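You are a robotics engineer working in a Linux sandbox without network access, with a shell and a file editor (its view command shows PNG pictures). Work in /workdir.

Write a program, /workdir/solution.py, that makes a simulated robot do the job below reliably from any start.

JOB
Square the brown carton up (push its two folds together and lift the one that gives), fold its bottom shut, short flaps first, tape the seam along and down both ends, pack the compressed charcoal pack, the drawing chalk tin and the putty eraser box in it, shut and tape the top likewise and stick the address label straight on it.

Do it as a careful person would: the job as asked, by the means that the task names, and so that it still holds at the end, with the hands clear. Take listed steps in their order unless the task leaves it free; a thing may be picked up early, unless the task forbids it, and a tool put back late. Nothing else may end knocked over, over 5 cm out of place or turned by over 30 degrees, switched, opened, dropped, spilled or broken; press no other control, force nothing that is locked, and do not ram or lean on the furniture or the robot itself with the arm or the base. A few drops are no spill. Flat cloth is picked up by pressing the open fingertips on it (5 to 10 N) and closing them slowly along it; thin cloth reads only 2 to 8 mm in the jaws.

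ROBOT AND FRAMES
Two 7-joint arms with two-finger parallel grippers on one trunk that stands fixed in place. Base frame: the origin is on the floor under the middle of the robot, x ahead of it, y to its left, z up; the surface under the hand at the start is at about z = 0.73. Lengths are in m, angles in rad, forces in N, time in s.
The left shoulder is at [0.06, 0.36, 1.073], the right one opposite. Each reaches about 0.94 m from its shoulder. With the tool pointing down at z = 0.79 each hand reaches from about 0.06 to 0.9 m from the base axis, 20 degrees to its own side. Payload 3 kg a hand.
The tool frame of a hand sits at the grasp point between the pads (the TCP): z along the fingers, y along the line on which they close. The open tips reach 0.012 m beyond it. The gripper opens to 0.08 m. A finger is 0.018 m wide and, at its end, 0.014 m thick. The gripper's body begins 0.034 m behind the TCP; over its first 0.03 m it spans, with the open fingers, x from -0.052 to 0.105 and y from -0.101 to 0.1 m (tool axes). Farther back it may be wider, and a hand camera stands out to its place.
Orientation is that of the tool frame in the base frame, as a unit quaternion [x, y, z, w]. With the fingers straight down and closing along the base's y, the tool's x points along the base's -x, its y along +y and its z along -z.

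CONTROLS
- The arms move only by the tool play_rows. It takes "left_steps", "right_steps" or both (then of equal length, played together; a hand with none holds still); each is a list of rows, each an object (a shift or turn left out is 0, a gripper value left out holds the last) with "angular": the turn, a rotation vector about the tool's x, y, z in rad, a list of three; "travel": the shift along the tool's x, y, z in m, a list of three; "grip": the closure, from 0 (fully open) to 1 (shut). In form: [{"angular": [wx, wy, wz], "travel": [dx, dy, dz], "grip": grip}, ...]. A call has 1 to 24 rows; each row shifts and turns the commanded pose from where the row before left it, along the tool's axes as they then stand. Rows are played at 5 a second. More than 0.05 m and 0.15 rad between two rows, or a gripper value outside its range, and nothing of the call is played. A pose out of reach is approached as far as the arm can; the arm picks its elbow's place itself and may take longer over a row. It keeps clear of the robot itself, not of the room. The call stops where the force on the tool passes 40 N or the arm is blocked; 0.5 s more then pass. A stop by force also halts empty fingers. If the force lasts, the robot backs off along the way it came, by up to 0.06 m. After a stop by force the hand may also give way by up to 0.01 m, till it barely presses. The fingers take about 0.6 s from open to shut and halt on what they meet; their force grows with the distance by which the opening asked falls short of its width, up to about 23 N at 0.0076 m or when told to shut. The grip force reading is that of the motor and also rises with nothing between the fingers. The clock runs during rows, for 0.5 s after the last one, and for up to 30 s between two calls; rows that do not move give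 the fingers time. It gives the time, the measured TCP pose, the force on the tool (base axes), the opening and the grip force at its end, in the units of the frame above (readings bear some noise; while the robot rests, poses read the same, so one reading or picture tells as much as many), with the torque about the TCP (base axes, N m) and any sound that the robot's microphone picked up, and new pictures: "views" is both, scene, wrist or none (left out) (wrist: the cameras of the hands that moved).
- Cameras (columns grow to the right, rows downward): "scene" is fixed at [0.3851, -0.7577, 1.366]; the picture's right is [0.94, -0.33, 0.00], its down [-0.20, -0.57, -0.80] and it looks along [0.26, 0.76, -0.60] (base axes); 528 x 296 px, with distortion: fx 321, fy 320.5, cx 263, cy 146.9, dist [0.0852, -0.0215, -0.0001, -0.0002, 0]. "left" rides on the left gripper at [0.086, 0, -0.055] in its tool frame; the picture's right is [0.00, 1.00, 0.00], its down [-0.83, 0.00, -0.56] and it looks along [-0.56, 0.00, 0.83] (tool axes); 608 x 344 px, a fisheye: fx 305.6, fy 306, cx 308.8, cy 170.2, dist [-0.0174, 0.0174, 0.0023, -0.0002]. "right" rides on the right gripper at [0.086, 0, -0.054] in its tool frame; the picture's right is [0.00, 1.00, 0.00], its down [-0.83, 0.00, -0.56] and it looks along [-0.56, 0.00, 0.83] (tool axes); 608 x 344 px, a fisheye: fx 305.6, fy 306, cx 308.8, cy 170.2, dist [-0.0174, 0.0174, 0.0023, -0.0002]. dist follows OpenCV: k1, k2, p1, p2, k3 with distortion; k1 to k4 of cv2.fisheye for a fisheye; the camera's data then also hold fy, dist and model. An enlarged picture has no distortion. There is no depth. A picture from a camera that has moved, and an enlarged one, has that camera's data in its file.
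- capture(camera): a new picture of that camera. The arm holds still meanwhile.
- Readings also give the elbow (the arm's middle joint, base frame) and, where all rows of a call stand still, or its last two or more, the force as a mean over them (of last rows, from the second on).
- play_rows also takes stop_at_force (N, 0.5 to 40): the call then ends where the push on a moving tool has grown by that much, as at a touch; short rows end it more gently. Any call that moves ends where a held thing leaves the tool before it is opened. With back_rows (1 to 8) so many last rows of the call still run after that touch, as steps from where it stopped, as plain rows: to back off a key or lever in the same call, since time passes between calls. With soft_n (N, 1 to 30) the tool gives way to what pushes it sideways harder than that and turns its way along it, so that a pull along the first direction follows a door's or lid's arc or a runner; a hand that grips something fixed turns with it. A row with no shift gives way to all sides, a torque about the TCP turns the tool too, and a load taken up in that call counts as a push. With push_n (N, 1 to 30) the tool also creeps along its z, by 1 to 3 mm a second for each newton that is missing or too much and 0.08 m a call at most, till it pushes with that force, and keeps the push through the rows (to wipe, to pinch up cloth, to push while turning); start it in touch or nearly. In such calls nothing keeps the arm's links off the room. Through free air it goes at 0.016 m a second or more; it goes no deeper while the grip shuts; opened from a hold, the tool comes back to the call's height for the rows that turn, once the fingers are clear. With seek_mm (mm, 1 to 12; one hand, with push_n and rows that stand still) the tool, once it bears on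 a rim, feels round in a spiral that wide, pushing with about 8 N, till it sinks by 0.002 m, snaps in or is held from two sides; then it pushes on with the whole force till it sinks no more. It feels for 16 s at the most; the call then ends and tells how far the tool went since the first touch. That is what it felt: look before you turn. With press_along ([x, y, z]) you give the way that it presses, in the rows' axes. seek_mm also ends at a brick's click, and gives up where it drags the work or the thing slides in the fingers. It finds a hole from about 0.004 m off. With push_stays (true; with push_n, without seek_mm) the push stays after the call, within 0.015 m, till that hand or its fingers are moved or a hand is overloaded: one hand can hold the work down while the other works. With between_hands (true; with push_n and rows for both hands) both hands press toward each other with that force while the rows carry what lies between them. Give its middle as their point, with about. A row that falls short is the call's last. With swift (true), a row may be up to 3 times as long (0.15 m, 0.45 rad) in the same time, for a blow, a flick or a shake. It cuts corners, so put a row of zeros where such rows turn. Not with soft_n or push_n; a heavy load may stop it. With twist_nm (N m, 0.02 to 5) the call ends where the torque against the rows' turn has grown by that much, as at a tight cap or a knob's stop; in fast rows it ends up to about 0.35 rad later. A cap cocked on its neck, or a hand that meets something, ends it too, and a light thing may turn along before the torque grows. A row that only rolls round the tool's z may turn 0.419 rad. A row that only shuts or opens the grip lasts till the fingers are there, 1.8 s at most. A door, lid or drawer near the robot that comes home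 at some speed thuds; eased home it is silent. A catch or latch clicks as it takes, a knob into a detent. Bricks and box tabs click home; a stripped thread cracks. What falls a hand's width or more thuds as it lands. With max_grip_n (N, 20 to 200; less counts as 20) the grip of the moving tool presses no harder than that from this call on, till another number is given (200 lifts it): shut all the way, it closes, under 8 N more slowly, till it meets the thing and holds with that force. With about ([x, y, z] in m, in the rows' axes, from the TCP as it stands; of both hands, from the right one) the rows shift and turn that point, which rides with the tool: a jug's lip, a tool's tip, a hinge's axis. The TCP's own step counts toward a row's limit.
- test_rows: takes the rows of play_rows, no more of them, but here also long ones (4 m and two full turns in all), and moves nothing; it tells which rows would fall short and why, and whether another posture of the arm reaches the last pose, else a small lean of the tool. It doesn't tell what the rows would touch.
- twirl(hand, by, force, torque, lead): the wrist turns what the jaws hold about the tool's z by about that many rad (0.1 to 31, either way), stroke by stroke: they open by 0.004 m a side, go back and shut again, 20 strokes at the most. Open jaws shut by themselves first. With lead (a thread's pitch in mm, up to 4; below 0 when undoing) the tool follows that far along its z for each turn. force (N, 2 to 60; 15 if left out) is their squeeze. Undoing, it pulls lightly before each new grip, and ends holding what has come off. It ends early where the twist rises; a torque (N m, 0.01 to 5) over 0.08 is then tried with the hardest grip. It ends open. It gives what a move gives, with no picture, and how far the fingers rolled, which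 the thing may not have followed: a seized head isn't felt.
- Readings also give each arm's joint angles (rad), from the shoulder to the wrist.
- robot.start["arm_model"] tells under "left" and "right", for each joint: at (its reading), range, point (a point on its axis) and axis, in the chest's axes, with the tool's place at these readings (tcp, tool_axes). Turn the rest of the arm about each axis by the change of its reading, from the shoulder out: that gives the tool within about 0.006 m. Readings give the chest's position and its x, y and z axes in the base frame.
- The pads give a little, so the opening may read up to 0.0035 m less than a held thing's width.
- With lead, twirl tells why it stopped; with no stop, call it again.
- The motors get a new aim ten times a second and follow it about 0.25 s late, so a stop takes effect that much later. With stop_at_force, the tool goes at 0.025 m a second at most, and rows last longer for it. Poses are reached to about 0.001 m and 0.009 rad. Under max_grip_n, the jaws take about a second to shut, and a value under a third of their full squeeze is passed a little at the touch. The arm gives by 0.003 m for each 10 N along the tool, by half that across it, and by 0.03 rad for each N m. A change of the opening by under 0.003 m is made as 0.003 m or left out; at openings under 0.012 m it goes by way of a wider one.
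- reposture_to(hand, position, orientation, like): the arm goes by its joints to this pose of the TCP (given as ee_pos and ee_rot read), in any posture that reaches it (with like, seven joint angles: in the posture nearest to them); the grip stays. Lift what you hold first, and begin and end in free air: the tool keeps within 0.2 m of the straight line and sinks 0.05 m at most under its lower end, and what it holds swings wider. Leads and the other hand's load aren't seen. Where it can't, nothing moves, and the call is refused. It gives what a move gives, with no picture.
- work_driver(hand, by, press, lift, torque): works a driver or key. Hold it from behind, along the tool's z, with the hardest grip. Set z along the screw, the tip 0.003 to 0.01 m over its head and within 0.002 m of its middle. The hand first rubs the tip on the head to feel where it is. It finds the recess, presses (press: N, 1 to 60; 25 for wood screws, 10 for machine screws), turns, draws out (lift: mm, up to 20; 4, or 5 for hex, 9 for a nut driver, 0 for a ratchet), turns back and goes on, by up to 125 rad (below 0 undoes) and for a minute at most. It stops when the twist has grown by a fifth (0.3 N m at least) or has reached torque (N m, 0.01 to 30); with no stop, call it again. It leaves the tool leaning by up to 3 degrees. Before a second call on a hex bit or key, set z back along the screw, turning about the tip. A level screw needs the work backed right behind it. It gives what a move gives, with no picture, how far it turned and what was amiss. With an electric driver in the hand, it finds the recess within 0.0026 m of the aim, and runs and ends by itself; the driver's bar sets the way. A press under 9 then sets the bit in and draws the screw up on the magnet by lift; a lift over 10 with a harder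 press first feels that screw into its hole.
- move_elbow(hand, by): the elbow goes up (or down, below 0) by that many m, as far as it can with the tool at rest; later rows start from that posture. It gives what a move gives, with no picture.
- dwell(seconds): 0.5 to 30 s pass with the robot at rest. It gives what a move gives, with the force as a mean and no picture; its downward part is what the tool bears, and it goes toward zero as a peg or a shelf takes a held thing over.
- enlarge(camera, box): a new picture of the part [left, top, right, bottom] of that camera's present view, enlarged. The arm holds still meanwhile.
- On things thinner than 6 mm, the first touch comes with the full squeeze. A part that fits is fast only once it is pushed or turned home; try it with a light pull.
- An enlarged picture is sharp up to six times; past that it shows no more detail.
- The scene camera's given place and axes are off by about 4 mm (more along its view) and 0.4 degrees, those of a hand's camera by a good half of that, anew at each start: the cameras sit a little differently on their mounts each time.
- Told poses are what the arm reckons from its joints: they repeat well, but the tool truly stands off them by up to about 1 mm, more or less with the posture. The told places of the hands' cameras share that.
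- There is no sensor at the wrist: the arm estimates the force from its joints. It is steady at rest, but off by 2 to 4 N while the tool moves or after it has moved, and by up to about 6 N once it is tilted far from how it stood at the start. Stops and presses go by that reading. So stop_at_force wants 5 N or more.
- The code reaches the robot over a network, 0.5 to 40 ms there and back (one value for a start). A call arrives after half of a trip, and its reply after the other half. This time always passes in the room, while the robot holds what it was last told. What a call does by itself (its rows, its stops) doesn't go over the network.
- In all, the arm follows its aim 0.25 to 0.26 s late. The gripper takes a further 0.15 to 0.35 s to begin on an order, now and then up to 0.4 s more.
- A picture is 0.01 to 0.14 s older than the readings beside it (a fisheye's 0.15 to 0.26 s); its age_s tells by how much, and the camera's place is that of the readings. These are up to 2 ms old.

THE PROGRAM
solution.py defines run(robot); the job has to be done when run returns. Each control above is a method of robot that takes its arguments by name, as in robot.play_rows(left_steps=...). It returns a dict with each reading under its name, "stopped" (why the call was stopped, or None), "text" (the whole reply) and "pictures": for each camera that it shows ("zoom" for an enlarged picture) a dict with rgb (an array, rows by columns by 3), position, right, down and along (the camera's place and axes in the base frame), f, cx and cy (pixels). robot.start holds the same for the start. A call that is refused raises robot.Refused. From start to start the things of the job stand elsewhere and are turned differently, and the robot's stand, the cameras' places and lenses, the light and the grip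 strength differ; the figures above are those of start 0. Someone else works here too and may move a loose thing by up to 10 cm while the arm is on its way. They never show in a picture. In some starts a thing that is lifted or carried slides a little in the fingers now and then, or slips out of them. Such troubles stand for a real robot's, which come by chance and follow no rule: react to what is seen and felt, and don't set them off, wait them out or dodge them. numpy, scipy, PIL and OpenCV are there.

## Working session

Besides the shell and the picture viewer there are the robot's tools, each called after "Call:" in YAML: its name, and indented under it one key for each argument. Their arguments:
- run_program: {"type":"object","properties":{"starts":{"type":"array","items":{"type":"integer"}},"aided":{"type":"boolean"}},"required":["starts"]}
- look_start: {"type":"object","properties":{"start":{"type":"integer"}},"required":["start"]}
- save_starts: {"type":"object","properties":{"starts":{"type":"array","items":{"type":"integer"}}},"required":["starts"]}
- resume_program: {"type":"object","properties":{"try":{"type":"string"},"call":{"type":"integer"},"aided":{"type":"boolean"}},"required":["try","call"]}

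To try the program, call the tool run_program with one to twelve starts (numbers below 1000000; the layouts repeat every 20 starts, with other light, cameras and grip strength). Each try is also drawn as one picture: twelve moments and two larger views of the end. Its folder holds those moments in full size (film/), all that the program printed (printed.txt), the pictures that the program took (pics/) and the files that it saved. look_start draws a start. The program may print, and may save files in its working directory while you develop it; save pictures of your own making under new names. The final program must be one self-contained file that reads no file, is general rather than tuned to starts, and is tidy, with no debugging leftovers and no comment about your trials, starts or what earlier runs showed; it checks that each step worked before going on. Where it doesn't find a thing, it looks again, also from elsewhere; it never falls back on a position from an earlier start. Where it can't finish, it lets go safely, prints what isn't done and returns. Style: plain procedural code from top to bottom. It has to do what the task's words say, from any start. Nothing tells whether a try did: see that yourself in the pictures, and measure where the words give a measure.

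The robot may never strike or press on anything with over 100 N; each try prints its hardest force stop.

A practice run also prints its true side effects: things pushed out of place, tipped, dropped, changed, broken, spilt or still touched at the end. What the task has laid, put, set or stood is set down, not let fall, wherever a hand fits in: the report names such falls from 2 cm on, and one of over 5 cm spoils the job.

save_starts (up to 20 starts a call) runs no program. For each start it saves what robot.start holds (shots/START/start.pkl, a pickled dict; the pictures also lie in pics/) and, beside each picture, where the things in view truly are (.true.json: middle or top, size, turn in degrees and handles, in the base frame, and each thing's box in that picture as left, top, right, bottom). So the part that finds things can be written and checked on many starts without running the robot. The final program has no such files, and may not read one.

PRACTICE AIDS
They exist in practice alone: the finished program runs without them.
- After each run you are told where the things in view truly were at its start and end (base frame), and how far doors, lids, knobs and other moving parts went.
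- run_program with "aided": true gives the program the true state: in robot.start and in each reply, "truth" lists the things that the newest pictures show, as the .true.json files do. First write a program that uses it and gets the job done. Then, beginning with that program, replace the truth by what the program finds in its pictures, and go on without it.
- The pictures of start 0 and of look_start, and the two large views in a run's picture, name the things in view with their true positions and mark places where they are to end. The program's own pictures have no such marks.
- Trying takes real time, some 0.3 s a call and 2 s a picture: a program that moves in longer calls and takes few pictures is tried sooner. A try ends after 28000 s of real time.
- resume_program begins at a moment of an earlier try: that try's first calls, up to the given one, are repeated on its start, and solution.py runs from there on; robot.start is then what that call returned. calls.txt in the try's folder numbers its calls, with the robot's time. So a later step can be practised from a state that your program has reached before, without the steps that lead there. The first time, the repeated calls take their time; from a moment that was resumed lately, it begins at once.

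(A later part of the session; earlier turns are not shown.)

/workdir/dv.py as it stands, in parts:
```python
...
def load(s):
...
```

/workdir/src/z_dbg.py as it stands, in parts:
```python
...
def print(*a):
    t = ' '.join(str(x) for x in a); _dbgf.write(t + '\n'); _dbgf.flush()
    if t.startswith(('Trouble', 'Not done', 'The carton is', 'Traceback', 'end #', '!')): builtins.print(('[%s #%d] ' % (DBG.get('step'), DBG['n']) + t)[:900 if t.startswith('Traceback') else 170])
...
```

```bash
cd /workdir && sed -n 1,330p src/e_steps.py
```

```text
# ---------------------------------------------------------------- making room

def survey():
    """Finds the flat carton and the free part of the table, and learns how the hands' cameras sit."""
    travel({LEFT: shift(0.38, -0.08, 1.12) @ DOWN, RIGHT: shift(0.38, -0.55, 1.12) @ DOWN})
    overview = pictures(HANDS)
    flat = search(overview, "brown", flat_shape, (0.62, -0.2, -90), 0.25, range(-90, 90, 10), 0.02)
    flat, match = fit(overview, "brown", flat_shape, flat, (0.03, 0.03, 10))
    STATE["carton"] = flat
    flat = find_flat()
    views = overview + STATE["views"] + look_at((*flat[:2], TABLE), HANDS, 105, 0.45, 46)
    numbers, match = fit(views, "brown", flat_shape, flat, (0.03, 0.03, 10), mounts=True)
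    expect(match > LIKELY, "the pictures of the flat carton do not agree")
    STATE["mount"] = {hand: mount_error(error) for hand, error in zip(HANDS, numbers[3:].reshape(2, 6))}
    plan_places(overview, numbers[:3])


def find_flat():
    """The flat carton, turned so that x leads past the slot in its upper layer to the fold that lifts."""
    x, y, yaw = find_carton(flat_shape, (), (), 0)
    slot = np.array([[(along, side * across, 0.01) for along in np.arange(-0.038, -0.022, 0.001)]
                     for across in np.arange(0.06, 0.115, 0.005) for side in (-1, 1)])
    depth = []
    for end in (0, 180):
        light = np.concatenate([sample(view, "light", apply(placed(x, y, TABLE, yaw + end), slot)) for view in STATE["views"]])
        depth.append(np.nanmean(np.ptp(light, axis=1)))
    if depth[1] > depth[0]:
        STATE["carton"], _ = fit(STATE["views"], "brown", flat_shape, (x, y, wrap(yaw + 180)), (0.03, 0.03, 10))
    return STATE["carton"]


def plan_places(overview, flat):
    """Sets the places for each part of the work by the table's edges and the things on its left."""
    xs, ys = np.arange(0.3, 0.9, 0.005), np.arange(-1.1, 0.3, 0.005)
    grid = np.stack(np.meshgrid(xs, ys, TABLE, indexing="ij"), axis=-1)[:, :, 0]
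    left, right = (sample(view, "green", grid) for view in overview)
    patch = np.ones((5, 5), np.uint8)
    green = cv2.morphologyEx((np.fmax(left, right) > 0.5).astype(np.uint8), cv2.MORPH_OPEN, patch)
    expect(green.sum() > 2000, "the table is not seen")
    front = np.percentile(xs[green.argmax(axis=0)][green.any(axis=0)], 20)
    near = (xs > front + 0.02) & (xs < max(0.74, front + 0.25))
    right_edge = np.median(ys[green[near].argmax(axis=1)])

    on_flat = (np.abs(apply(np.linalg.inv(placed(flat[0], flat[1], 0, flat[2])), grid)[..., :2])
               < (FLAT_HALF + 0.008, ON_FLAPS + 0.008)).all(axis=-1)
    taken = cv2.morphologyEx(((left < 0.5) & ~on_flat & (ys > flat[1])).astype(np.uint8), cv2.MORPH_OPEN, patch)
    limit = min(ys[taken[near].any(axis=0)], default=ys[-1])

    STATE["place"] = {"flat": (max(0.62, front + 0.155), min(limit, 0.1) - 0.12 - FLAT_HALF, -90),
                      "folding": (max(0.59, front + 0.09), min(-0.16, limit - 0.155), ASKEW),
                      "taping": (max(0.62, front + 0.125), min(-0.17, limit - 0.215), 0),
                      "turned": (max(0.56, front + 0.145), min(-0.22, limit - 0.29), 0),
                      "aside": (front + 0.19, max(right_edge + 0.1, min(-0.66, limit - 0.73)), 0)}
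    STATE["tape gun"] = search(overview[1:], "red", gun_shape, (front + 0.2, -0.5, 0), 0.25, range(-180, 180, 15), 0.01)
    STATE["address label"] = (front + 0.28, limit + 0.12, 0)
    STATE.update({name: (front + 0.12, limit + 0.11, 90) for name in GOODS})


def gun_grasp(x, y, yaw):
    return placed(x, y, TABLE, yaw) @ shift(*HANDLE) @ DOWN


def take_gun():
    found = hover_over(RIGHT, "tape gun", "red", gun_shape, lambda *gun: raised(gun_grasp(*gun), 0.17), 0.056)
    STATE["place"].setdefault("gun's own", found)
    grasp = gun_grasp(*found)
    move(RIGHT, raised(grasp, 0.055))
    expect(not move(RIGHT, grasp, touch=12), "the hand met something over the tape gun's handle")
    expect(0.017 < set_jaws(RIGHT, 0) < 0.027, "the tape gun's handle is not in the jaws")
    STATE["held"][RIGHT] = "tape gun"
    move(RIGHT, raised(grasp, 0.02), speed=0.08)


def lay_gun(place):
    grasp = gun_grasp(*STATE["place"][place])
    travel({RIGHT: raised(grasp, 0.02)}, 0)
    move(RIGHT, raised(grasp, -0.001), touch=10)
    set_jaws(RIGHT, 0.056)
    STATE["held"][RIGHT] = None
    STATE["tape gun"] = STATE["place"][place]
    move(RIGHT, raised(grasp, 0.17))


def gun_aside():
    rest(LEFT)
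    take_gun()
    lay_gun("aside")


def lay_out_flat():
    """Slides the flat carton under two fingertips to where both its folds can be reached."""
    goal = STATE["place"]["flat"]
    for _ in range(4):
        x, y, yaw = find_flat()
        swing = np.clip(wrap(goal[2] - yaw), -90, 90)
        if np.hypot(x - goal[0], y - goal[1]) < 0.015 and abs(swing) < 6:
            return

        def press(x, y, heading):
            return fingertip((x, y, TABLE + 0.0045), turn(Z, heading))

        start, inner = press(x, y, -swing / 2), min(x, goal[0])
        travel({LEFT: REST[LEFT], RIGHT: raised(start, 0.03)}, gap=JAWS)
        move(RIGHT, start, speed=0.03)
        move(RIGHT, press(inner, goal[1], -swing / 2), press(inner, goal[1], swing / 2), press(*goal[:2], swing / 2),
             speed=0.08, spin=25)
        move(RIGHT, raised(aim(RIGHT), 0.03), speed=0.08)
        STATE["carton"] = (*goal[:2], yaw + swing)
    raise Trouble("the flat carton does not slide into place")


# ---------------------------------------------------------------- making up the carton

def squeeze_force(frame):
    return (force(RIGHT) - force(LEFT)) @ frame[:3, 0] / 2


def break_folds_open(near, lean):
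    """Pushes the two folds together and lifts the far one. Tells whether it gave."""
    def flat_pose(hand, squeeze, lift=0.0):
        if hand == LEFT:
            return near @ near_fold_stop(2, squeeze)
        point = (2 * FLAT_HALF - squeeze, 0, CARD + 2 * HALF_WIDTH * sin(2) + lift)
        return near @ fingertip(point, turn(Y, lean) @ turn(Z, 90), 0, -FOLD_GAP / 2)

    def rising_pose(hand, corner, squeeze):
        return near @ (near_fold_stop(corner, squeeze) if hand == LEFT else far_fold_lift(corner, squeeze, lean=lean))

    travel({hand: raised(flat_pose(hand, -0.011), 0.025) for hand in HANDS}, gap=FOLD_GAP)
    expect(not both(flat_pose, [(-0.011,)], touch=12), "a hand met something beside the flat carton")
    idle = squeeze_force(near)
    both(flat_pose, [(0.003,), (0.003, 0.018)], speed=0.025)
    for squeeze in np.arange(0.005, 0.022, 0.002):
        both(flat_pose, [(squeeze, 0.018)], speed=0.025)
        if squeeze_force(near) - idle > 22:
            break
    both(rising_pose, [(14, squeeze), (20, squeeze / 2), (26, 0.001)], speed=0.05)
    if squeeze_force(near) - idle < 10:
        return True
    both(flat_pose, [(0.005, 0.03), (0.003,), (-0.011,)], speed=0.05)
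    return False


def square_up():
    """Opens the flat carton into a tube, and bends it past square so that it springs back to square."""
    x, y, yaw = STATE["carton"]
    near = placed(x, y, TABLE, yaw) @ shift(-FLAT_HALF)
    expect(any(break_folds_open(near, lean) for lean in (25, 20, 30)), "neither fold of the flat carton gives")

    def pose(hand, corner, press=0.0):
        slid = near @ shift(np.interp(corner, (40, 90), (0, 0.04)))
        return slid @ (near_fold_stop(corner) if hand == LEFT else far_fold_lift(corner, press=press))

    both(pose, [(corner,) for corner in (33, 40, 50, 55, 60, 70, 80, 90)], speed=0.075)
    move(RIGHT, pose(RIGHT, 90, 0.003), speed=0.015)
    move(LEFT, *[near @ shift(-back, 0, up) @ np.linalg.inv(near) @ aim(LEFT) for back, up in ((0.02, 0), (0.06, 0.08), (0.2, 0.25))])
    move(RIGHT, *[pose(RIGHT, corner, 0.003) for corner in range(95, 136, 5)], speed=0.05)
    call("dwell", seconds=8)
    move(RIGHT, *[pose(RIGHT, corner, 0.0025) for corner in range(130, 89, -5)], speed=0.05)
    move(RIGHT, pose(RIGHT, 90, -0.008), speed=0.01)
    STATE["carton"] = (*apply(near, (HALF_LENGTH + 0.055, 0, 0))[:2], yaw)
    corner = find_carton(lying_shape, (90,), (20,), 0.08)[3]
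    expect(abs(corner - 90) < 12, "the carton does not stay square")


def stand_up():
    """Takes the lying tube by its upper flap and stands it on end, its bottom flaps up."""
    x, y, yaw, corner = find_carton(lying_shape, (90,), (20,), 0.08)
    goal = STATE["place"]["folding"]
    start = lying_frame(x, y, yaw, corner) @ shift(HALF_WIDTH * cos(corner)) @ flap_pinch(1, 0)
    end = placed(goal[0], goal[1], TABLE + ON_FLAPS, ASKEW) @ flap_pinch(1, 0)
    rest(RIGHT)
    travel({LEFT: start @ shift(z=-0.05)}, gap=0.056)
    move(LEFT, start, speed=0.1)
    pinch_flap(LEFT)

    between = np.array([min(goal[0], 0.58), goal[1] + 0.03])
    path = []
    for pitch, share, room in ((15, 0, 0.003), (30, 0, 0.008), (45, 0, 0.01), (60, 0, 0.01),
                               (75, 0.1, 0.012), (90, 0.4, 0.015), (90, 1, 0.015)):
        height = TABLE + room + ON_FLAPS * sin(pitch) + (HALF_WIDTH + CARD) * cos(pitch)
        pose = placed(0, 0, height, yaw + share * (ASKEW - yaw)) @ turn(X, 90 - pitch) @ flap_pinch(1, 0)
        pose[:2, 3] = start[:2, 3] + (between - start[:2, 3]) * pitch / 90 + (end[:2, 3] - between) * share
        path.append(pose)
    move(LEFT, *path, speed=0.1, spin=28)
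    move(LEFT, end, speed=0.025)
    release_flap(LEFT)
    STATE.update(carton=goal, flaps=(0, 0, 0, 0), upright=False)
    find_box()


def pinch_flap(hand):
    expect(0.0015 < set_jaws(hand, 0) < 0.006, "the flap is not in the jaws")
    STATE["held"][hand] = "carton"


def release_flap(hand):
    set_jaws(hand, 0.04)
    STATE["held"][hand] = None
    move(hand, aim(hand) @ shift(z=-0.05))


def box_frame(x, y, yaw):
    return placed(x, y, TABLE + (ON_BOTTOM if STATE["upright"] else ON_FLAPS), yaw)


def find_box():
    """The frame of the carton as it stands. Notes how far its upper flaps are folded in."""
    shape = upright_shape if STATE["upright"] else standing_shape
    numbers = find_carton(shape, (90, *STATE["flaps"]), (4, 10, 10, 10, 10), 0.07 if STATE["upright"] else 0.14)
    STATE["flaps"] = tuple(numbers[4:])
    return box_frame(*numbers[:3])


def carry(place):
    """Takes the standing carton by its right flap to a place."""
    find_box()
    start, goal = np.array(STATE["carton"]), np.array(STATE["place"][place])
    if np.hypot(*(start - goal)[:2]) < 0.012 and abs(start[2] - goal[2]) < 5:
        return
    grasp = flap_pinch(-1, -STATE["flaps"][1])
    lift = 0 if STATE["packed"] else 0.004
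    travel({LEFT: REST[LEFT], RIGHT: box_frame(*start) @ grasp @ shift(z=-0.05)}, gap=0.048)
    move(RIGHT, box_frame(*start) @ grasp, speed=0.1)
    pinch_flap(RIGHT)
    move(RIGHT, *[raised(box_frame(*spot), lift) @ grasp for spot in np.linspace(start, goal, 5)],
         box_frame(*goal) @ grasp, speed=0.075, spin=23)
    release_flap(RIGHT)
    STATE["carton"] = goal
    x, y = find_box()[:2, 3]
    expect(np.hypot(x - goal[0], y - goal[1]) < 0.03 and abs(STATE["carton"][2] - goal[2]) < 12, "the carton did not follow the hand")


def fold_short_flaps():
    """Both hands bend the short flaps well past level, so that they spring back to level."""
    carry("folding")
    box = box_frame(*STATE["carton"])

    def pose(hand, angle):
        return box @ short_flap_push(hand, angle)

    travel({hand: raised(pose(hand, -25), 0.05) for hand in HANDS}, TABLE + 0.33, JAWS)
    both(pose, [(angle,) for angle in (-25, *range(0, 111, 10))], speed=0.05)
    for gap in (JAWS, 0.066, 0.052, 0.038, 0.0235):
        play({hand: [box @ short_flap_pinch(hand)] for hand in HANDS}, speed=0.05, gap=gap)
    call("dwell", seconds=8)
    for gap in (0.04, 0.06, JAWS):
        play({hand: [aim(hand)] for hand in HANDS}, gap=gap)
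    both(pose, [(angle,) for angle in range(110, 59, -10)], speed=0.1)
    STATE["flaps"] = (*STATE["flaps"][:2], 88, 88)
    find_box()
    expect(min(STATE["flaps"][2:]) > 70, "a short flap does not stay down")


def fold_long_flaps():
    carry("taping")
    box = box_frame(*STATE["carton"])
    first = min(STATE["flaps"][:2]) - 22

    def pose(hand, angle):
        return box @ long_flap_push(hand, angle, np.interp(angle, (0, 90), (0.06, 0.05)))

    travel({hand: box @ long_flap_push(hand, first, 0.11) for hand in HANDS}, gap=0.072)
    both(pose, [(angle,) for angle in np.linspace(first, 94, 11)], speed=0.05)
    call("dwell", seconds=8)
    both(pose, [(angle,) for angle in (75, 60, 45, 30)], speed=0.1)
    STATE["flaps"] = (53, 53, 88, 88)
    find_box()
    expect(min(STATE["flaps"][:2]) > 40, "a long flap does not stay down")


def taped_share(box, points):
    """The share of some points on the carton's middle line that are more orange than the card beside them."""
    gains = []
    for view in STATE["views"]:
        middle, left, right = sample(view, "blue", apply(box, [np.add(points, (0, aside, 0)) for aside in (0, 0.045, -0.045)]))
        gains.append((left + right) / 2 - middle)
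    return np.mean(np.fmax.reduce(gains) > 0.1)


def gun_pose(along, height, lean, aside=0.0):
    return box_frame(*STATE["carton"]) @ shift(y=-aside) @ roller_at(along, height, lean) @ STATE["gun grip"]


def roll(*spots, **options):
    move(RIGHT, *[gun_pose(*spot) for spot in spots], **options)
    expect(reading(RIGHT, "opening") < 0.0245, "the tape gun has twisted in the jaws")


def press_on_wall(end, height, lean):
    """Brings the roller against an end wall till it presses. Tells where it is aimed then."""
    idle = reading(RIGHT, "moment")[1]
    lever = (roller_at(0, 0, lean) @ shift(*HANDLE))[2, 3] - LID
    for along in end * np.arange(0.118, 0.111, -0.002):
        roll(*[(along, height, lean)] * 2, speed=0.03)
        print("PRESS", along, round(end * (idle - reading(RIGHT, "moment")[1]) / lever, 1), reading(RIGHT, "opening"), reading(RIGHT, "grasp_force"))
        if end * (idle - reading(RIGHT, "moment")[1]) / lever > 4:
            break
    return along


def press_on_lid(along):
    """Lowers the roller till it presses. That tells where along its handle the gun is held."""
    idle = force(RIGHT)[2]
    for height in np.arange(0.012, -0.003, -0.0015):
        roll(*[(along, height, 0)] * 2)
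        if force(RIGHT)[2] - idle > 6:
            STATE["gun grip"] = shift(0.009 - height) @ STATE["gun grip"]
            return
    raise Trouble("the roller does not meet the carton")


def cut_tape(along, height):
    """Tilts the gun back till its blade parts the tape."""
    STATE["heard"] = ""
    for lean in (46, 41, 37, 33, 29):
        roll((along - 0.005, height, lean), spin=15)
        if "snap" in STATE["heard"]:
            break
    roll((-0.14, height, lean), (-0.17, -0.03, 30), (-0.17, 0.06, 30), speed=0.1)


def tape_seam(gun_place):
    """The left hand holds the flaps down while the right one runs the gun up the far wall, along and down the near one."""
    box = box_frame(*STATE["carton"])
    beside = gun_grasp(box[0, 3] + 0.04, box[1, 3] - 0.28, 0)
    travel({LEFT: box @ seam_hold(0.06), RIGHT: REST[RIGHT]}, gap=0.064)
    move(LEFT, box @ seam_hold(-0.007), speed=0.05)
    take_gun()
    STATE["gun grip"] = shift(*HANDLE) @ DOWN
```

```bash
cd /workdir && sed -n 330,600p src/e_steps.py
```

```text
    STATE["gun grip"] = shift(*HANDLE) @ DOWN
    move(RIGHT, raised(beside, 0.02), raised(beside, 0.08), gun_pose(0.02, 0.03, 0, 0.2))
    roll((0.08, 0.03, 0, 0.12), (0.145, 0.03, 0), (0.145, -0.03, 0), *[(0.135, -TAPE_END, 0)] * 2)
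    wall = press_on_wall(1, -TAPE_END, 0)
    roll((wall, 0.003, 0), (0.116, 0.012, 0), (0.108, 0.015, 0), (0.103, 0.015, 0), (0.103, 0.015, 0), speed=0.04)
    press_on_lid(0.103)
    roll((0.06, 0.009, 0), speed=0.04)

    move(LEFT, box @ seam_hold(0.007), speed=0.02)
    move(LEFT, box @ shift(-0.02) @ seam_hold(0.06), box @ shift(y=0.12) @ side_hold(0.06), box @ side_hold(0.02))
    move(LEFT, box @ side_hold(-0.009), speed=0.03)
    roll((0, 0.009, 0), (-0.06, 0.007, 25), (-0.106, 0.004, 62), (-0.121, 0.004, 62), (-0.128, -0.001, 62),
         *[(-0.129, -0.009, 62)] * 2, speed=0.05, spin=23)
    wall = press_on_wall(-1, -0.009, 62)
    roll((wall, -TAPE_END, 62), speed=0.04)
    cut_tape(wall, -TAPE_END)
    move(LEFT, box @ side_hold(0.015), speed=0.05)
    move(LEFT, box @ shift(y=0.1) @ side_hold(0.11))
    move(RIGHT, gun_pose(-0.17, 0.06, 30, 0.2), raised(beside, 0.15), raised(beside, 0.02))
    lay_gun(gun_place)

    STATE["flaps"] = (90, 90, 90, 90)
    box = find_box()
    seam = [(along, 0, LID) for along in np.arange(-0.1, 0.101, 0.01)]
    end = [(-HALF_LENGTH - CARD, 0, LID - down) for down in np.arange(0.012, 0.036, 0.003)]
    print("SHARES", [taped_share(box, strip) for strip in (seam, end)])
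    expect(min(taped_share(box, strip) for strip in (seam, end)) > 0.9, "the tape does not cover the seam and its end")


def turn_over():
    """Both hands squeeze the long walls between their fingertips and roll the carton onto its taped bottom."""
    start = np.array(STATE["carton"])
    goal = np.array([*STATE["place"]["turned"][:2], start[2]])
    high = 0.112
    low = ON_FLAPS + LID - high

    def pose(hand, height, gap, roll, lean):
        x, y, yaw = start + (goal - start) * roll / 180
        return placed(x, y, TABLE + height, yaw) @ wall_press(hand, gap, roll, lean)

    travel({hand: pose(hand, 0.26, 0.05, 0, 45) for hand in HANDS}, gap=0.068)
    both(pose, [(high + 0.03, 0.025, 0, 30), (high, 0.01, 0, 12)])
    both(pose, [(high, -0.005, 0, 12)], speed=0.03)
    both(pose, [(0.13, -0.005, 0, 12), (0.18, -0.005, 0, 0)], speed=0.075, spin=23)
    both(pose, [(0.18, -0.005, roll, 0) for roll in range(15, 181, 15)], spin=28)
    both(pose, [(0.14, -0.005, 180, -12), (low + 0.01, -0.005, 180, -12)], speed=0.1, spin=23)
    both(pose, [(low - 0.001, -0.005, 180, -12), (low, 0.01, 180, -12)], speed=0.02)
    both(pose, [(low + 0.02, 0.04, 180, -22), (0.25, 0.08, 180, -22)])
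    STATE.update(carton=goal, flaps=(0, 0, 0, 0), upright=True)
    find_box()


def spread_long_flaps():
    """Bends the long flaps outward, so that a hand fits between them."""
    carry("folding")
    box = box_frame(*STATE["carton"])

    def pose(hand, outward, reach=0.06):
        return box @ long_flap_spread(hand, outward, reach)

    travel({hand: raised(pose(hand, -18), 0.05) for hand in HANDS}, gap=0.072)
    both(pose, [(-18, 0.066)], speed=0.1)
    both(pose, [(outward,) for outward in (0, 15, 30, 45, 60, 75, 85)], speed=0.075)
    call("dwell", seconds=6)
    both(pose, [(outward,) for outward in (70, 55, 40, 25)], speed=0.1)
    STATE["flaps"] = (-49, -49, 0, 0)
    find_box()
    expect(max(STATE["flaps"][:2]) < -35, "a long flap does not stay open")


# ---------------------------------------------------------------- packing and labelling

def goods_frame(name):
    x, y, yaw = STATE[name]
    return placed(x, y, BOARD, wrap(yaw - 45, 180) + 45)


def way_clear(name, neighbours, margin):
    """The shortest shift of a thing, along its own axes, that leaves room for the fingers beside it."""
    length, width, _ = GOODS[name][1]
    needed = np.array([(x, side * (width / 2 + 0.027), 0) for x in (-0.012, 0.012) for side in (-1, 1)]
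                      + [(x, side * (width / 2 - margin), 0) for x in np.linspace(-length / 2, length / 2, 5) for side in (-1, 1)])
    shifts = sorted(((x / 200, y / 200, 0) for x in range(-12, 13) for y in range(-10, 11)), key=np.linalg.norm)
    for step in shifts:
        spots = [apply(np.linalg.inv(goods_frame(other)) @ goods_frame(name), needed + step) for other in neighbours]
        if not any((np.abs(spot[:, :2]) < np.divide(GOODS[other][1][:2], 2) + margin).all(axis=1).any()
                   for spot, other in zip(spots, neighbours)):
            return step
    raise Trouble(f"there is no room to take the {name}")


def take_goods(name, hold):
    """Picks a thing up; where a neighbour is too close to it, first slides it clear under the fingertips."""
    colour, size = GOODS[name]

    def grasp_of(x, y, yaw):
        return shift(x, y, BOARD + 0.012) @ turn(Y, -3) @ placed(0, 0, -0.012, wrap(yaw - 45, 180) + 45) @ hold

    for _ in range(3):
        views = find_small(LEFT, name, colour, goods_shape(name, BOARD))
        neighbours = []
        for other in GOODS:
            if other != name and other not in STATE["packed"]:
                numbers, match = spot(views, GOODS[other][0], goods_shape(other, BOARD), STATE[other], (0.03, 0.03, 20),
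                                      0.13, range(-90, 90, 15), 0.01)
                if match > LIKELY:
                    STATE[other] = numbers
                    neighbours.append(other)
        grasp = grasp_of(*hover_over(LEFT, name, colour, goods_shape(name, BOARD),
                                     lambda *item: raised(grasp_of(*item), 0.12), size[1] + 0.022))
        if any(way_clear(name, neighbours, 0)):
            start = goods_frame(name) @ fingertip((0, 0, size[2] - 0.002), shift())
            end = goods_frame(name) @ fingertip(np.add(way_clear(name, neighbours, 0.006), (0, 0, size[2] - 0.002)), shift())
            move(LEFT, raised(start, 0.025), gap=0.004)
            move(LEFT, start, end, raised(end, 0.025), speed=0.025)
            continue
        move(LEFT, raised(grasp, 0.025))
        move(LEFT, grasp, touch=10)
        if tool(LEFT)[2, 3] < grasp[2, 3] + 0.004 and abs(set_jaws(LEFT, 0) - size[1]) < 0.005:
            STATE["held"][LEFT] = name
            move(LEFT, raised(grasp, 0.03), speed=0.075)
            return
        set_jaws(LEFT, size[1] + 0.022)
    raise Trouble(f"the {name} does not come into the jaws")


def pack(name):
    """Sets a thing on the stack in the carton's middle, where the short flaps swing past it."""
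    colour, size = GOODS[name]
    box = box_frame(*STATE["carton"])
    hold = fingertip((0, 0, size[2] - 0.011), turn(Y, 15 if len(STATE["packed"]) < 2 else 10))
    rest(RIGHT)
    take_goods(name, hold)

    floor = TABLE + CARD + sum(GOODS[packed][1][2] for packed in STATE["packed"])
    inside = placed(*box[:2, 3], floor, yaw_of(box) + 90) @ shift(0.003)
    travel({LEFT: raised(inside @ hold, 0.08)}, TABLE + 0.25)
    expect(reading(LEFT, "opening") > size[1] - 0.005, f"the {name} slipped out of the jaws")
    move(LEFT, raised(inside @ hold, 0.02), speed=0.05)
    move(LEFT, raised(inside @ hold, -0.0005), touch=8)
    set_jaws(LEFT, size[1] + 0.016)
    STATE["held"][LEFT] = None
    move(LEFT, raised(inside @ hold, 0.08), speed=0.075)
    travel({LEFT: raised(inside @ hold, 0.17)}, 0, JAWS)
    STATE[name], match = fit(pictures([LEFT]), colour, goods_shape(name, floor), (*inside[:2, 3], yaw_of(inside)), (0.03, 0.03, 20))
    expect(match > 0.3, f"the {name} is not seen in the carton")
    STATE["packed"].append(name)


def stick_label():
    """Takes the label by the tab that overhangs its feeder, lays it on the left flap and presses it on."""
    name = "address label"
    box = box_frame(*STATE["carton"])

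    def grasp_of(x, y, yaw):
        return label_hold(placed(x, y, LABEL_TOP + 0.003, wrap(yaw, 180)) @ shift(-LABEL_TAB / 2), 48)

    def hover_of(*label):
        return raised(grasp_of(*label) @ shift(z=-0.07), 0.06)

    rest(RIGHT)
    find_small(LEFT, name, "white", sheet_shape(*LABEL_SIZE, LABEL_TOP))
    grasp = grasp_of(*hover_over(LEFT, name, "white", sheet_shape(*LABEL_SIZE, LABEL_TOP), hover_of, JAWS))
    move(LEFT, grasp @ shift(z=-0.04))
    move(LEFT, grasp, speed=0.05)
    set_jaws(LEFT, 0)
    STATE["held"][LEFT] = name
    back = turn(Z, wrap(STATE[name][2], 180))
    move(LEFT, shift(*apply(back, (-0.01, 0, 0.03))) @ grasp, speed=0.04)
    move(LEFT, shift(*apply(back, (-0.04, 0, 0.12))) @ grasp, speed=0.1)

    top = box @ shift(0, HALF_WIDTH / 2, LID)

    def lay(slope, pitch):
        return label_hold(top @ shift(0.05 - 2 * LABEL_TAB * cos(slope), 0, 0.002 + 2 * LABEL_TAB * sin(slope)), pitch)

    travel({LEFT: raised(lay(50, 42), 0.015)}, TABLE + 0.24)
    move(LEFT, lay(50, 42), lay(35, 48), lay(20, 53), lay(10, 55), lay(0, 55), speed=0.04, spin=14)
    set_jaws(LEFT, 0.016)
    STATE["held"][LEFT] = None
    move(LEFT, shift(*top[:3, :3] @ (-0.036, 0, 0.006)) @ aim(LEFT), speed=0.02)
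    move(LEFT, shift(*top[:3, :3] @ (-0.02, 0, 0.08)) @ aim(LEFT))

    def press(along, height):
        return top @ fingertip((along, 0, height), turn(X, -10))

    travel({LEFT: press(LABEL_TAB, 0.02)}, TABLE + 0.16, 0)
    for along in (LABEL_TAB, 0, -LABEL_TAB):
        move(LEFT, press(along, 0.015))
        move(LEFT, press(along, -0.005), speed=0.025)
        call("dwell", seconds=1)
        move(LEFT, press(along, 0.015), speed=0.04)

    box = find_box()
    top = box @ shift(0, HALF_WIDTH / 2, LID)
    label, match = spot(STATE["views"], "white", sheet_shape(*LABEL_SIZE, top[2, 3]), (*top[:2, 3], yaw_of(top)), (0.03, 0.03, 20))
    expect(match > LIKELY and abs(wrap(label[2] - yaw_of(box), 180)) < 8, "the label is not straight on the carton")


# ---------------------------------------------------------------- the job

def let_go():
    """Sets down whatever a hand holds, and takes the hands clear."""
    if STATE["held"][RIGHT] == "tape gun":
        move(RIGHT, raised(aim(RIGHT), 0.08), speed=0.08)
        lay_gun("aside")
    for hand in HANDS:
        if STATE["held"][hand]:
            move(hand, raised(aim(hand), -0.3), touch=6)
            set_jaws(hand, JAWS)
            STATE["held"][hand] = None
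    play({hand: [aim(hand) @ shift(z=-0.03)] for hand in HANDS}, speed=0.08)
    rest(*HANDS)


JOB = (("find the carton", survey),
       ("put the tape gun aside", gun_aside),
       ("lay the flat carton out", lay_out_flat),
       ("square the carton up", square_up),
       ("stand the carton on end", stand_up),
       ("fold the bottom's short flaps", fold_short_flaps),
       ("fold the bottom's long flaps", fold_long_flaps),
       ("tape the bottom", lambda: tape_seam("aside")),
       ("turn the carton over", turn_over),
       ("open the top", spread_long_flaps),
       *((f"pack the {name}", lambda name=name: pack(name)) for name in GOODS),
       ("fold the top's short flaps", fold_short_flaps),
       ("fold the top's long flaps", fold_long_flaps),
       ("tape the top", lambda: tape_seam("gun's own")),
       ("stick the label on", stick_label),
       ("take the hands clear", lambda: rest(*HANDS)))


def begin(robot):
    STATE.update(robot=robot, readings=dict(robot.start), heard="", packed=[], green={}, held=dict.fromkeys(HANDS),
                 mount={hand: np.eye(4) for hand in HANDS})
    STATE["aim"] = {hand: tool(hand) for hand in HANDS}


def attempt(step, tries=2):
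    for _ in range(tries):
        try:
            step()
            return True
        except Trouble as trouble:
            print("Trouble:", trouble)
            try:
                let_go()
            except Trouble as trouble:
                print("Trouble while letting go:", trouble)
    return False


def run(robot):
    begin(robot)
    for index, (_, step) in enumerate(JOB):
        if not attempt(step):
            print("Not done:", "; ".join(name for name, _ in JOB[index:]))
            return
    print("The carton is packed, taped and labelled.")
```

```bash
cd /workdir && ls runs | tail -20; cat > t10.py <<'EOF'
exec(open('dv.py').read())
for s in range(20):
    T,V=load(s)
    if s==0:
        for k,t in T.items(): print(k,{a:b for a,b in t.items() if a not in('name','box')})
    out=[]
    for k,t in T.items():
        if any(w in k for w in ('board','charcoal','tin','eraser','address label','feeder')):
            c=t.get('centre') or t.get('top'); out.append('%s(%.3f %.3f y%.0f)'%(k.split()[-2][:4]+k.split()[-1][:4] if ' ' in k else k,c[0],c[1],t['yaw']))
    print(s,' '.join(out))
EOF
python3 t10.py
```

```text
071_start2
071_start6
071_start7
071_start8
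071_start9
072_start6
072_start8
073_start6
074_start2
074_start6
074_start7
075_start10
075_start2
075_start3
075_start4
075_start5
075_start7
075_start8
075_start9
076_start4
brown carton {'centre': [0.591, -0.132, 0.732], 'size': [0.22, 0.091, 0.004], 'yaw': -59.0, 'tilt': 0, 'foot_top_z': [0.73, 0.733]}
compressed charcoal pack {'centre': [0.611, 0.18, 0.76], 'size': [0.13, 0.05, 0.024], 'yaw': -89.0, 'tilt': 0, 'foot_top_z': [0.748, 0.772]}
brown carton inside {'top': [0.557, -0.152, 0.813], 'size': [0.208, 0.148], 'yaw': -59.0}
drawing chalk tin {'centre': [0.521, 0.193, 0.759], 'size': [0.095, 0.046, 0.022], 'yaw': -89.0, 'tilt': 0, 'foot_top_z': [0.748, 0.77]}
putty eraser box {'centre': [0.533, 0.079, 0.765], 'size': [0.066, 0.044, 0.034], 'yaw': 1.0, 'tilt': 0, 'foot_top_z': [0.748, 0.782]}
address label {'centre': [0.722, 0.11, 0.805], 'size': [0.076, 0.114, 0.0], 'yaw': -103.0, 'tilt': 0, 'foot_top_z': [0.804, 0.806]}
order board {'centre': [0.567, 0.149, 0.746], 'size': [0.22, 0.18, 0.032], 'yaw': -89.0, 'tilt': 0, 'foot_top_z': [0.73, 0.762]}
brown carton back bottom flap {'centre': [0.6, -0.313, 0.741], 'handles': [[0.591, -0.36, 0.741]], 'moves': 'turns', 'axis': [0.52, -0.85, 0.0], 'pivot': [0.635, -0.292, 0.741], 'now': 0.0, 'shut_open': [90.0, 0.0]}
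brown carton back wall {'centre': [0.674, -0.268, 0.741], 'moves': 'turns', 'axis': [-0.85, -0.52, 0.0], 'pivot': [0.731, -0.362, 0.739], 'now': 178.0, 'shut_open': [90.0, 0.0]}
label feeder {'centre': [0.747, 0.104, 0.767], 'size': [0.12, 0.118, 0.075], 'yaw': -103.0, 'tilt': 0, 'foot_top_z': [0.73, 0.805]}
brown carton right bottom flap {'centre': [0.619, -0.337, 0.735], 'handles': [[0.579, -0.332, 0.734]], 'moves': 'turns', 'axis': [-0.52, 0.85, -0.03], 'pivot': [0.654, -0.316, 0.735], 'now': -0.0, 'shut_open': [90.0, 0.0]}
brown carton back top flap {'centre': [0.748, -0.223, 0.741], 'handles': [[0.776, -0.207, 0.741]], 'moves': 'turns', 'axis': [-0.52, 0.85, 0.0], 'pivot': [0.713, -0.245, 0.741], 'now': 0.0, 'shut_open': [90.0, 0.0]}
brown carton front bottom flap {'centre': [0.517, -0.176, 0.732], 'handles': [[0.471, -0.163, 0.732]], 'moves': 'turns', 'axis': [-0.52, 0.85, 0.0], 'pivot': [0.552, -0.155, 0.732], 'now': 0.0, 'shut_open': [90.0, 0.0]}
brown carton left bottom flap {'centre': [0.505, -0.149, 0.738], 'handles': [[0.491, -0.187, 0.739]], 'moves': 'turns', 'axis': [0.52, -0.85, 0.03], 'pivot': [0.54, -0.128, 0.738], 'now': 0.0, 'shut_open': [90.0, 0.0]}
brown carton left wall {'centre': [0.576, -0.106, 0.738], 'moves': 'turns', 'axis': [-0.85, -0.52, 0.0], 'pivot': [0.617, -0.174, 0.739], 'now': 2.0, 'shut_open': [90.0, 0.0]}
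brown carton front top flap {'centre': [0.665, -0.087, 0.732], 'handles': [[0.693, -0.07, 0.732]], 'moves': 'turns', 'axis': [0.52, -0.85, 0.0], 'pivot': [0.63, -0.108, 0.732], 'now': 0.0, 'shut_open': [90.0, 0.0]}
0 charpack(0.611 0.180 y-89) chaltin(0.521 0.193 y-89) erasbox(0.533 0.079 y1) addrlabe(0.722 0.110 y-103) ordeboar(0.567 0.149 y-89) labefeed(0.747 0.104 y-103)
1 charpack(0.602 0.250 y-99) chaltin(0.515 0.278 y-99) erasbox(0.508 0.163 y-9) addrlabe(0.739 0.126 y-60) ordeboar(0.553 0.227 y-99)
2 charpack(0.607 0.130 y88) chaltin(0.696 0.112 y88) erasbox(0.690 0.227 y178) addrlabe(0.818 0.123 y-85) ordeboar(0.653 0.158 y88)
3 charpack(0.550 0.145 y-88) chaltin(0.459 0.157 y-88) erasbox(0.473 0.043 y2) addrlabe(0.663 0.122 y-104) labefeed(0.688 0.115 y-104) ordeboar(0.506 0.114 y-88)
4 charpack(0.570 0.223 y-84) chaltin(0.479 0.229 y-84) erasbox(0.500 0.115 y6) addrlabe(0.685 0.222 y-95)
5 charpack(0.567 0.132 y92) chaltin(0.658 0.120 y92) erasbox(0.644 0.235 y-178) addrlabe(0.784 0.107 y-120) ordeboar(0.611 0.164 y92) labefeed(0.807 0.094 y-120)
6 charpack(0.501 0.088 y84) chaltin(0.589 0.064 y84) erasbox(0.590 0.179 y174) addrlabe(0.724 0.109 y-96) ordeboar(0.548 0.113 y84) labefeed(0.750 0.106 y-96)
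7 charpack(0.552 0.130 y-90) chaltin(0.462 0.145 y-90) erasbox(0.472 0.030 y0) addrlabe(0.660 0.090 y-90) ordeboar(0.507 0.100 y-90) labefeed(0.686 0.090 y-90)
8 charpack(0.654 0.120 y-95) chaltin(0.565 0.142 y-95) erasbox(0.566 0.027 y-5) addrlabe(0.775 0.032 y-104) ordeboar(0.606 0.094 y-95)
9 charpack(0.596 0.223 y-84) chaltin(0.505 0.229 y-84) erasbox(0.527 0.115 y6) addrlabe(0.729 0.216 y-63)
10 charpack(0.599 0.142 y-89) chaltin(0.509 0.156 y-89) erasbox(0.520 0.041 y1) addrlabe(0.727 0.119 y-81) ordeboar(0.554 0.112 y-89) labefeed(0.753 0.124 y-81)
11 charpack(0.589 0.136 y-89) chaltin(0.499 0.151 y-89) erasbox(0.510 0.036 y1) addrlabe(0.699 0.033 y-86) ordeboar(0.544 0.106 y-89) labefeed(0.725 0.035 y-86)
12 charpack(0.551 0.132 y-88) chaltin(0.461 0.143 y-88) erasbox(0.475 0.029 y2) addrlabe(0.655 0.070 y-87) labefeed(0.681 0.071 y-87) ordeboar(0.508 0.100 y-88)
13 charpack(0.543 0.183 y-83) chaltin(0.452 0.187 y-83) erasbox(0.476 0.074 y7) addrlabe(0.684 0.141 y-97) ordeboar(0.502 0.148 y-83)
14 charpack(0.626 0.267 y-90) chaltin(0.536 0.282 y-90) erasbox(0.546 0.167 y0) addrlabe(0.760 0.140 y-90) ordeboar(0.581 0.237 y-90)
15 charpack(0.643 0.151 y-79) chaltin(0.552 0.148 y-79) erasbox(0.584 0.037 y11) addrlabe(0.772 0.076 y-80) ordeboar(0.605 0.113 y-79) labefeed(0.798 0.081 y-80)
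16 charpack(0.647 0.130 y-87) chaltin(0.556 0.140 y-87) erasbox(0.573 0.026 y3) addrlabe(0.771 0.109 y-105) ordeboar(0.604 0.097 y-87) labefeed(0.796 0.102 y-105)
17 charpack(0.552 0.180 y-90) chaltin(0.462 0.195 y-90) erasbox(0.472 0.080 y0) addrlabe(0.660 0.140 y-90)
18 charpack(0.583 0.238 y-92) chaltin(0.493 0.256 y-92) erasbox(0.499 0.141 y-2) addrlabe(0.729 0.135 y-98) ordeboar(0.537 0.209 y-92) labefeed(0.755 0.132 y-98)
19 charpack(0.650 0.236 y-93) chaltin(0.561 0.256 y-93) erasbox(0.564 0.141 y-3) addrlabe(0.762 0.181 y-85) ordeboar(0.603 0.209 y-93) labefeed(0.788 0.183 y-85)
```

```bash
cd /workdir && ./lg 075_start2 185 215 | head -40; ./lg 075_start9 185 215 | head -30; ls runs/075_start2/ | head -80 | tr '\n' ' '
```

```text
186 t359 travel:389| R[0.4802,-0.581,1.099] F[0.5,-1.4,1.6] o0.0723 | bbf=90 btf=-49 fbf=90 ftf=-49 rbf=90 c[0.569,-0.224,0.777] y140 t90 | 
187 t362 travel:389| L[0.5785,0.1598,1.0279] F[0.1,0.5,2.3] o0.0718 | bbf=90 btf=-49 ftf=-49 rbf=90 c[0.569,-0.224,0.777] y140 t90 | 
189 t366 travel:389| L[0.6064,0.1337,0.8929] F[0.6,-0.8,0.8] o0.0718 | bbf=90 btf=-49 fbf=90 rbf=90 c[0.569,-0.224,0.777] y140 t90 | 
191 t368 take_goods:1086| L[0.6071,0.1318,0.7979] F[0.1,-1.1,0.3] o0.0718 | bbf=90 btf=-49 fbf=90 lbf=90 rbf=90 c[0.569,-0.224,0.777] y140 t90 | 
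192 t369 take_goods:1087| L[0.6076,0.132,0.7786] F[0.3,0.0,1.3] o0.0718 | bbf=90 btf=-49 fbf=90 lbf=90 rbf=90 c[0.569,-0.224,0.777] y140 t90 | stopped in row 1 (left hand): the force on the tool changed by as much as was asked
193 t370 set_jaws:352| L[0.6075,0.132,0.7787] F[0.3,-0.1,1.4] o0.0720 | bbf=90 btf=-49 fbf=90 lbf=90 rbf=90 c[0.569,-0.224,0.777] y140 t90 | 
194 t375 travel:389| L[0.5356,0.1295,1.0278] F[0.8,-0.7,1.3] o0.0718 | bbf=90 btf=-49 ftf=-49 rbf=90 c[0.569,-0.224,0.777] y140 t90 | 
196 t379 travel:389| L[0.6059,0.1321,0.8925] F[2.3,-1.1,0.1] o0.0718 | bbf=90 btf=-49 fbf=90 rbf=90 c[0.569,-0.224,0.777] y140 t90 | 
198 t380 take_goods:1086| L[0.6078,0.1324,0.7971] F[0.5,0.3,1.1] o0.0718 | bbf=90 btf=-49 fbf=90 lbf=90 rbf=90 c[0.569,-0.224,0.777] y140 t90 | 
199 t382 take_goods:1087| L[0.6079,0.1324,0.7783] F[1.5,-1.3,1.3] o0.0718 | bbf=90 btf=-49 fbf=90 lbf=90 rbf=90 c[0.569,-0.224,0.777] y140 t90 | stopped in row 1 (left hand): the force on the tool changed by as much as was asked
200 t382 set_jaws:352| L[0.6079,0.1326,0.7787] F[1.7,-2.7,3.1] o0.0718 | bbf=90 btf=-49 fbf=90 lbf=90 rbf=90 c[0.569,-0.224,0.777] y140 t90 | 
201 t387 travel:389| L[0.5341,0.1307,1.028] F[0.8,-1.2,-0.7] o0.0718 | bbf=90 btf=-49 ftf=-49 rbf=90 c[0.569,-0.224,0.777] y140 t90 | 
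203 t391 travel:389| L[0.6054,0.1329,0.893] F[1.5,-0.2,-0.4] o0.0718 | bbf=90 btf=-49 fbf=90 rbf=90 c[0.569,-0.224,0.777] y140 t90 | 
205 t392 take_goods:1086| L[0.6081,0.1318,0.7969] F[-0.5,0.1,0.2] o0.0718 | bbf=90 btf=-49 fbf=90 lbf=90 rbf=90 c[0.569,-0.224,0.777] y140 t90 | 
206 t394 take_goods:1087| L[0.6081,0.1319,0.7785] F[0.0,-0.2,0.6] o0.0720 | bbf=90 btf=-49 fbf=90 lbf=90 rbf=90 c[0.569,-0.224,0.777] y140 t90 | stopped in row 1 (left hand): the force on the tool changed by as much as was asked
207 t395 set_jaws:352| L[0.6081,0.1319,0.7786] F[-0.1,-0.5,0.6] o0.0720 | bbf=90 btf=-49 fbf=90 lbf=90 rbf=90 c[0.569,-0.224,0.777] y140 t90 | 
208 t396 let_go:1181| L[0.6069,0.1396,0.8075] F[0.0,-1.3,0.7] o0.0718 R[0.4799,-0.5807,1.1285] F[-0.7,-1.0,1.3] o0.0723 | bbf=90 btf=-49 fbf=90 lbf=90 rbf=90 c[0.569,-0.224,0.777] y140 t90 | 
209 t400 travel:389| L[0.4794,0.1605,1.0997] F[0.5,-1.5,-0.4] o0.0718 R[0.48,-0.5803,1.1] F[-0.5,-1.7,2.0] o0.0723 | btf=-49 ftf=-49 c[0.569,-0.224,0.777] y140 t90 | 
210 t402 travel:389| L[0.5364,0.1294,1.0284] F[1.3,-0.9,0.8] o0.0718 | bbf=90 btf=-49 ftf=-49 rbf=90 c[0.569,-0.224,0.777] y140 t90 | 
212 t406 travel:389| L[0.6058,0.132,0.8926] F[1.9,0.1,0.4] o0.0718 | bbf=90 btf=-49 fbf=90 rbf=90 c[0.569,-0.224,0.777] y140 t90 | 
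214 t407 take_goods:1086| L[0.608,0.1328,0.7973] F[1.4,-0.1,0.2] o0.0718 | bbf=90 btf=-49 fbf=90 lbf=90 rbf=90 c[0.569,-0.224,0.777] y140 t90 | 
215 t409 take_goods:1087| L[0.6077,0.1332,0.7789] F[-1.0,-0.3,0.8] o0.0720 | bbf=90 btf=-49 fbf=90 lbf=90 rbf=90 c[0.569,-0.224,0.777] y140 t90 | stopped in row 1 (left hand): the force on the tool changed by as much as was asked
185 t354 spread_long_flaps:1034| L[0.6553,-0.0819,0.8903] F[1.0,-1.7,1.0] o0.0721 R[0.5252,-0.2357,0.8915] F[0.3,0.9,0.9] o0.0721 | bbf=90 btf=-49 fbf=90 ftf=-49 lw=88 rbf=90 c[0.54,-0.225,0.777] y140 t90 | 
186 t358 travel:389| L[0.4389,-0.0081,1.0968] F[-0.9,-1.9,-0.4] o0.0721 R[0.4389,-0.3094,1.0979] F[0.2,0.2,-0.5] o0.0721 | bbf=90 btf=-49 fbf=90 ftf=-49 lw=88 rbf=90 c[0.54,-0.225,0.777] y140 t90 | 
189 t362 travel:389| R[0.479,-0.5804,1.1008] F[-1.2,-0.4,-0.2] o0.0721 | bbf=90 btf=-49 ftf=-49 rbf=90 c[0.54,-0.225,0.777] y140 t90 | 
190 t365 travel:389| L[0.4787,0.1854,1.03] F[0.5,-1.8,1.3] o0.0721 | btf=-49 ftf=-49 rbf=90 c[0.54,-0.225,0.777] y140 t90 | 
192 t369 travel:389| L[0.5944,0.2275,0.8921] F[0.5,-1.8,0.9] o0.0721 | bbf=90 btf=-49 ftf=-49 rbf=90 c[0.54,-0.225,0.777] y140 t90 | 
194 t371 take_goods:1086| L[0.5937,0.226,0.7985] F[0.3,-2.1,0.6] o0.0721 | bbf=90 btf=-49 ftf=-49 rbf=90 c[0.54,-0.225,0.777] y140 t90 | 
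195 t372 take_goods:1087| L[0.5945,0.226,0.7737] F[-0.3,-2.4,2.3] o0.0721 | bbf=90 btf=-49 ftf=-49 rbf=90 c[0.54,-0.225,0.777] y140 t90 | 
196 t374 set_jaws:352| L[0.5943,0.2258,0.7737] F[-0.3,-1.1,3.2] o0.0496 | bbf=90 btf=-49 ftf=-49 rbf=90 c[0.54,-0.225,0.777] y140 t90 | 
197 t375 take_goods:1090| L[0.5941,0.2256,0.8026] F[-0.3,-1.7,-1.4] o0.0496 | bbf=90 btf=-49 ftf=-49 rbf=90 c[0.54,-0.225,0.777] y140 t90 | 
198 t379 travel:389| L[0.5933,-0.1549,0.8398] F[2.1,-1.9,0.5] o0.0496 | bbf=90 btf=-49 fbf=90 ftf=-49 lbf=90 rbf=90 c[0.54,-0.225,0.777] y140 t90 | 
199 t381 pack:1108| L[0.5935,-0.155,0.7787] F[0.0,-1.5,0.2] o0.0496 | bbf=90 btf=-49 fbf=90 ftf=-49 lbf=90 lw=88 rbf=90 c[0.54,-0.225,0.777] y140 t90 | 
200 t382 pack:1109| L[0.5936,-0.1551,0.7608] F[0.0,-1.6,2.9] o0.0496 | bbf=90 btf=-49 fbf=90 ftf=-49 lbf=90 lw=88 rbf=90 c[0.54,-0.225,0.777] y140 t90 | 
201 t384 set_jaws:352| L[0.5936,-0.155,0.7608] F[1.0,-2.4,-0.4] o0.0656 | bbf=90 btf=-49 fbf=90 ftf=-49 lbf=90 lw=88 rbf=90 c[0.54,-0.225,0.777] y140 t90 | 
202 t386 pack:1112| L[0.593,-0.1547,0.8384] F[1.1,-1.9,0.4] o0.0656 | bbf=90 btf=-49 fbf=90 ftf=-49 lbf=90 rbf=90 c[0.54,-0.225,0.777] y140 t90 | 
203 t388 travel:389| L[0.5939,-0.1553,0.9285] F[1.3,-1.1,0.7] o0.0797 | bbf=90 btf=-49 fbf=90 ftf=-49 lw=88 rbf=90 c[0.54,-0.225,0.777] y140 t90 | 
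205 t392 travel:389| L[0.4327,0.2305,1.0282] F[-0.4,-1.3,0.1] o0.0797 | btf=-49 ftf=-49 c[0.54,-0.225,0.777] y140 t90 | 
207 t397 travel:389| L[0.5041,0.2326,0.8901] F[0.0,-2.2,0.6] o0.0677 | bbf=90 btf=-49 ftf=-49 rbf=90 c[0.54,-0.225,0.777] y140 t90 | 
209 t398 take_goods:1086| L[0.5038,0.2339,0.7953] F[0.7,-2.6,0.1] o0.0677 | bbf=90 btf=-49 ftf=-49 rbf=90 c[0.54,-0.225,0.777] y140 t90 | 
210 t400 take_goods:1087| L[0.5037,0.2332,0.7709] F[-0.1,-2.1,0.7] o0.0677 | bbf=90 btf=-49 ftf=-49 rbf=90 c[0.54,-0.225,0.777] y140 t90 | 
211 t401 set_jaws:352| L[0.5031,0.2333,0.7707] F[-0.6,-1.4,-0.1] o0.0457 | bbf=90 btf=-49 ftf=-49 rbf=90 c[0.54,-0.225,0.777] y140 t90 | 
212 t402 take_goods:1090| L[0.5028,0.2334,0.8007] F[-0.5,-1.5,-0.8] o0.0457 | bbf=90 btf=-49 ftf=-49 rbf=90 c[0.54,-0.225,0.777] y140 t90 | 
213 t407 travel:389| L[0.5937,-0.1557,0.8612] F[1.7,-1.8,-0.2] o0.0457 | bbf=90 btf=-49 fbf=90 ftf=-49 lw=88 rbf=90 c[0.54,-0.225,0.777] y140 t90 | 
214 t409 pack:1108| L[0.5944,-0.1547,0.8008] F[0.1,-1.8,-0.5] o0.0457 | bbf=90 btf=-49 fbf=90 lbf=90 lw=88 rbf=90 c[0.54,-0.225,0.777] y140 t90 | 
215 t411 pack:1109| L[0.5947,-0.154,0.7814] F[2.0,-2.8,2.9] o0.0457 | bbf=90 btf=-49 fbf=90 lbf=90 lw=88 rbf=90 c[0.54,-0.225,0.777] y140 t90 | 
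calls.txt dbg.txt film film.png log.txt pics printed.txt solution.py state_00_0.pkl state_01_11.pkl state_02_22.pkl state_03_32.pkl state_04_53.pkl state_05_68.pkl state_06_88.pkl state_07_108.pkl state_08_150.pkl state_09_163.pkl state_10_185.pkl view002.pkl view003.pkl view007.pkl view008.pkl view010.pkl view011.pkl view014.pkl view024.pkl view025.pkl view031.pkl view032.pkl view052.pkl view053.pkl view055.pkl view056.pkl view067.pkl view068.pkl view072.pkl view073.pkl view087.pkl view088.pkl view090.pkl view091.pkl view099.pkl view100.pkl view107.pkl view108.pkl view112.pkl view149.pkl view150.pkl view162.pkl view163.pkl view165.pkl view166.pkl view174.pkl view175.pkl view184.pkl view185.pkl view188.pkl view190.pkl view195.pkl view197.pkl view202.pkl view204.pkl view211.pkl view213.pkl view218.pkl view220.pkl view225.pkl view227.pkl 
```

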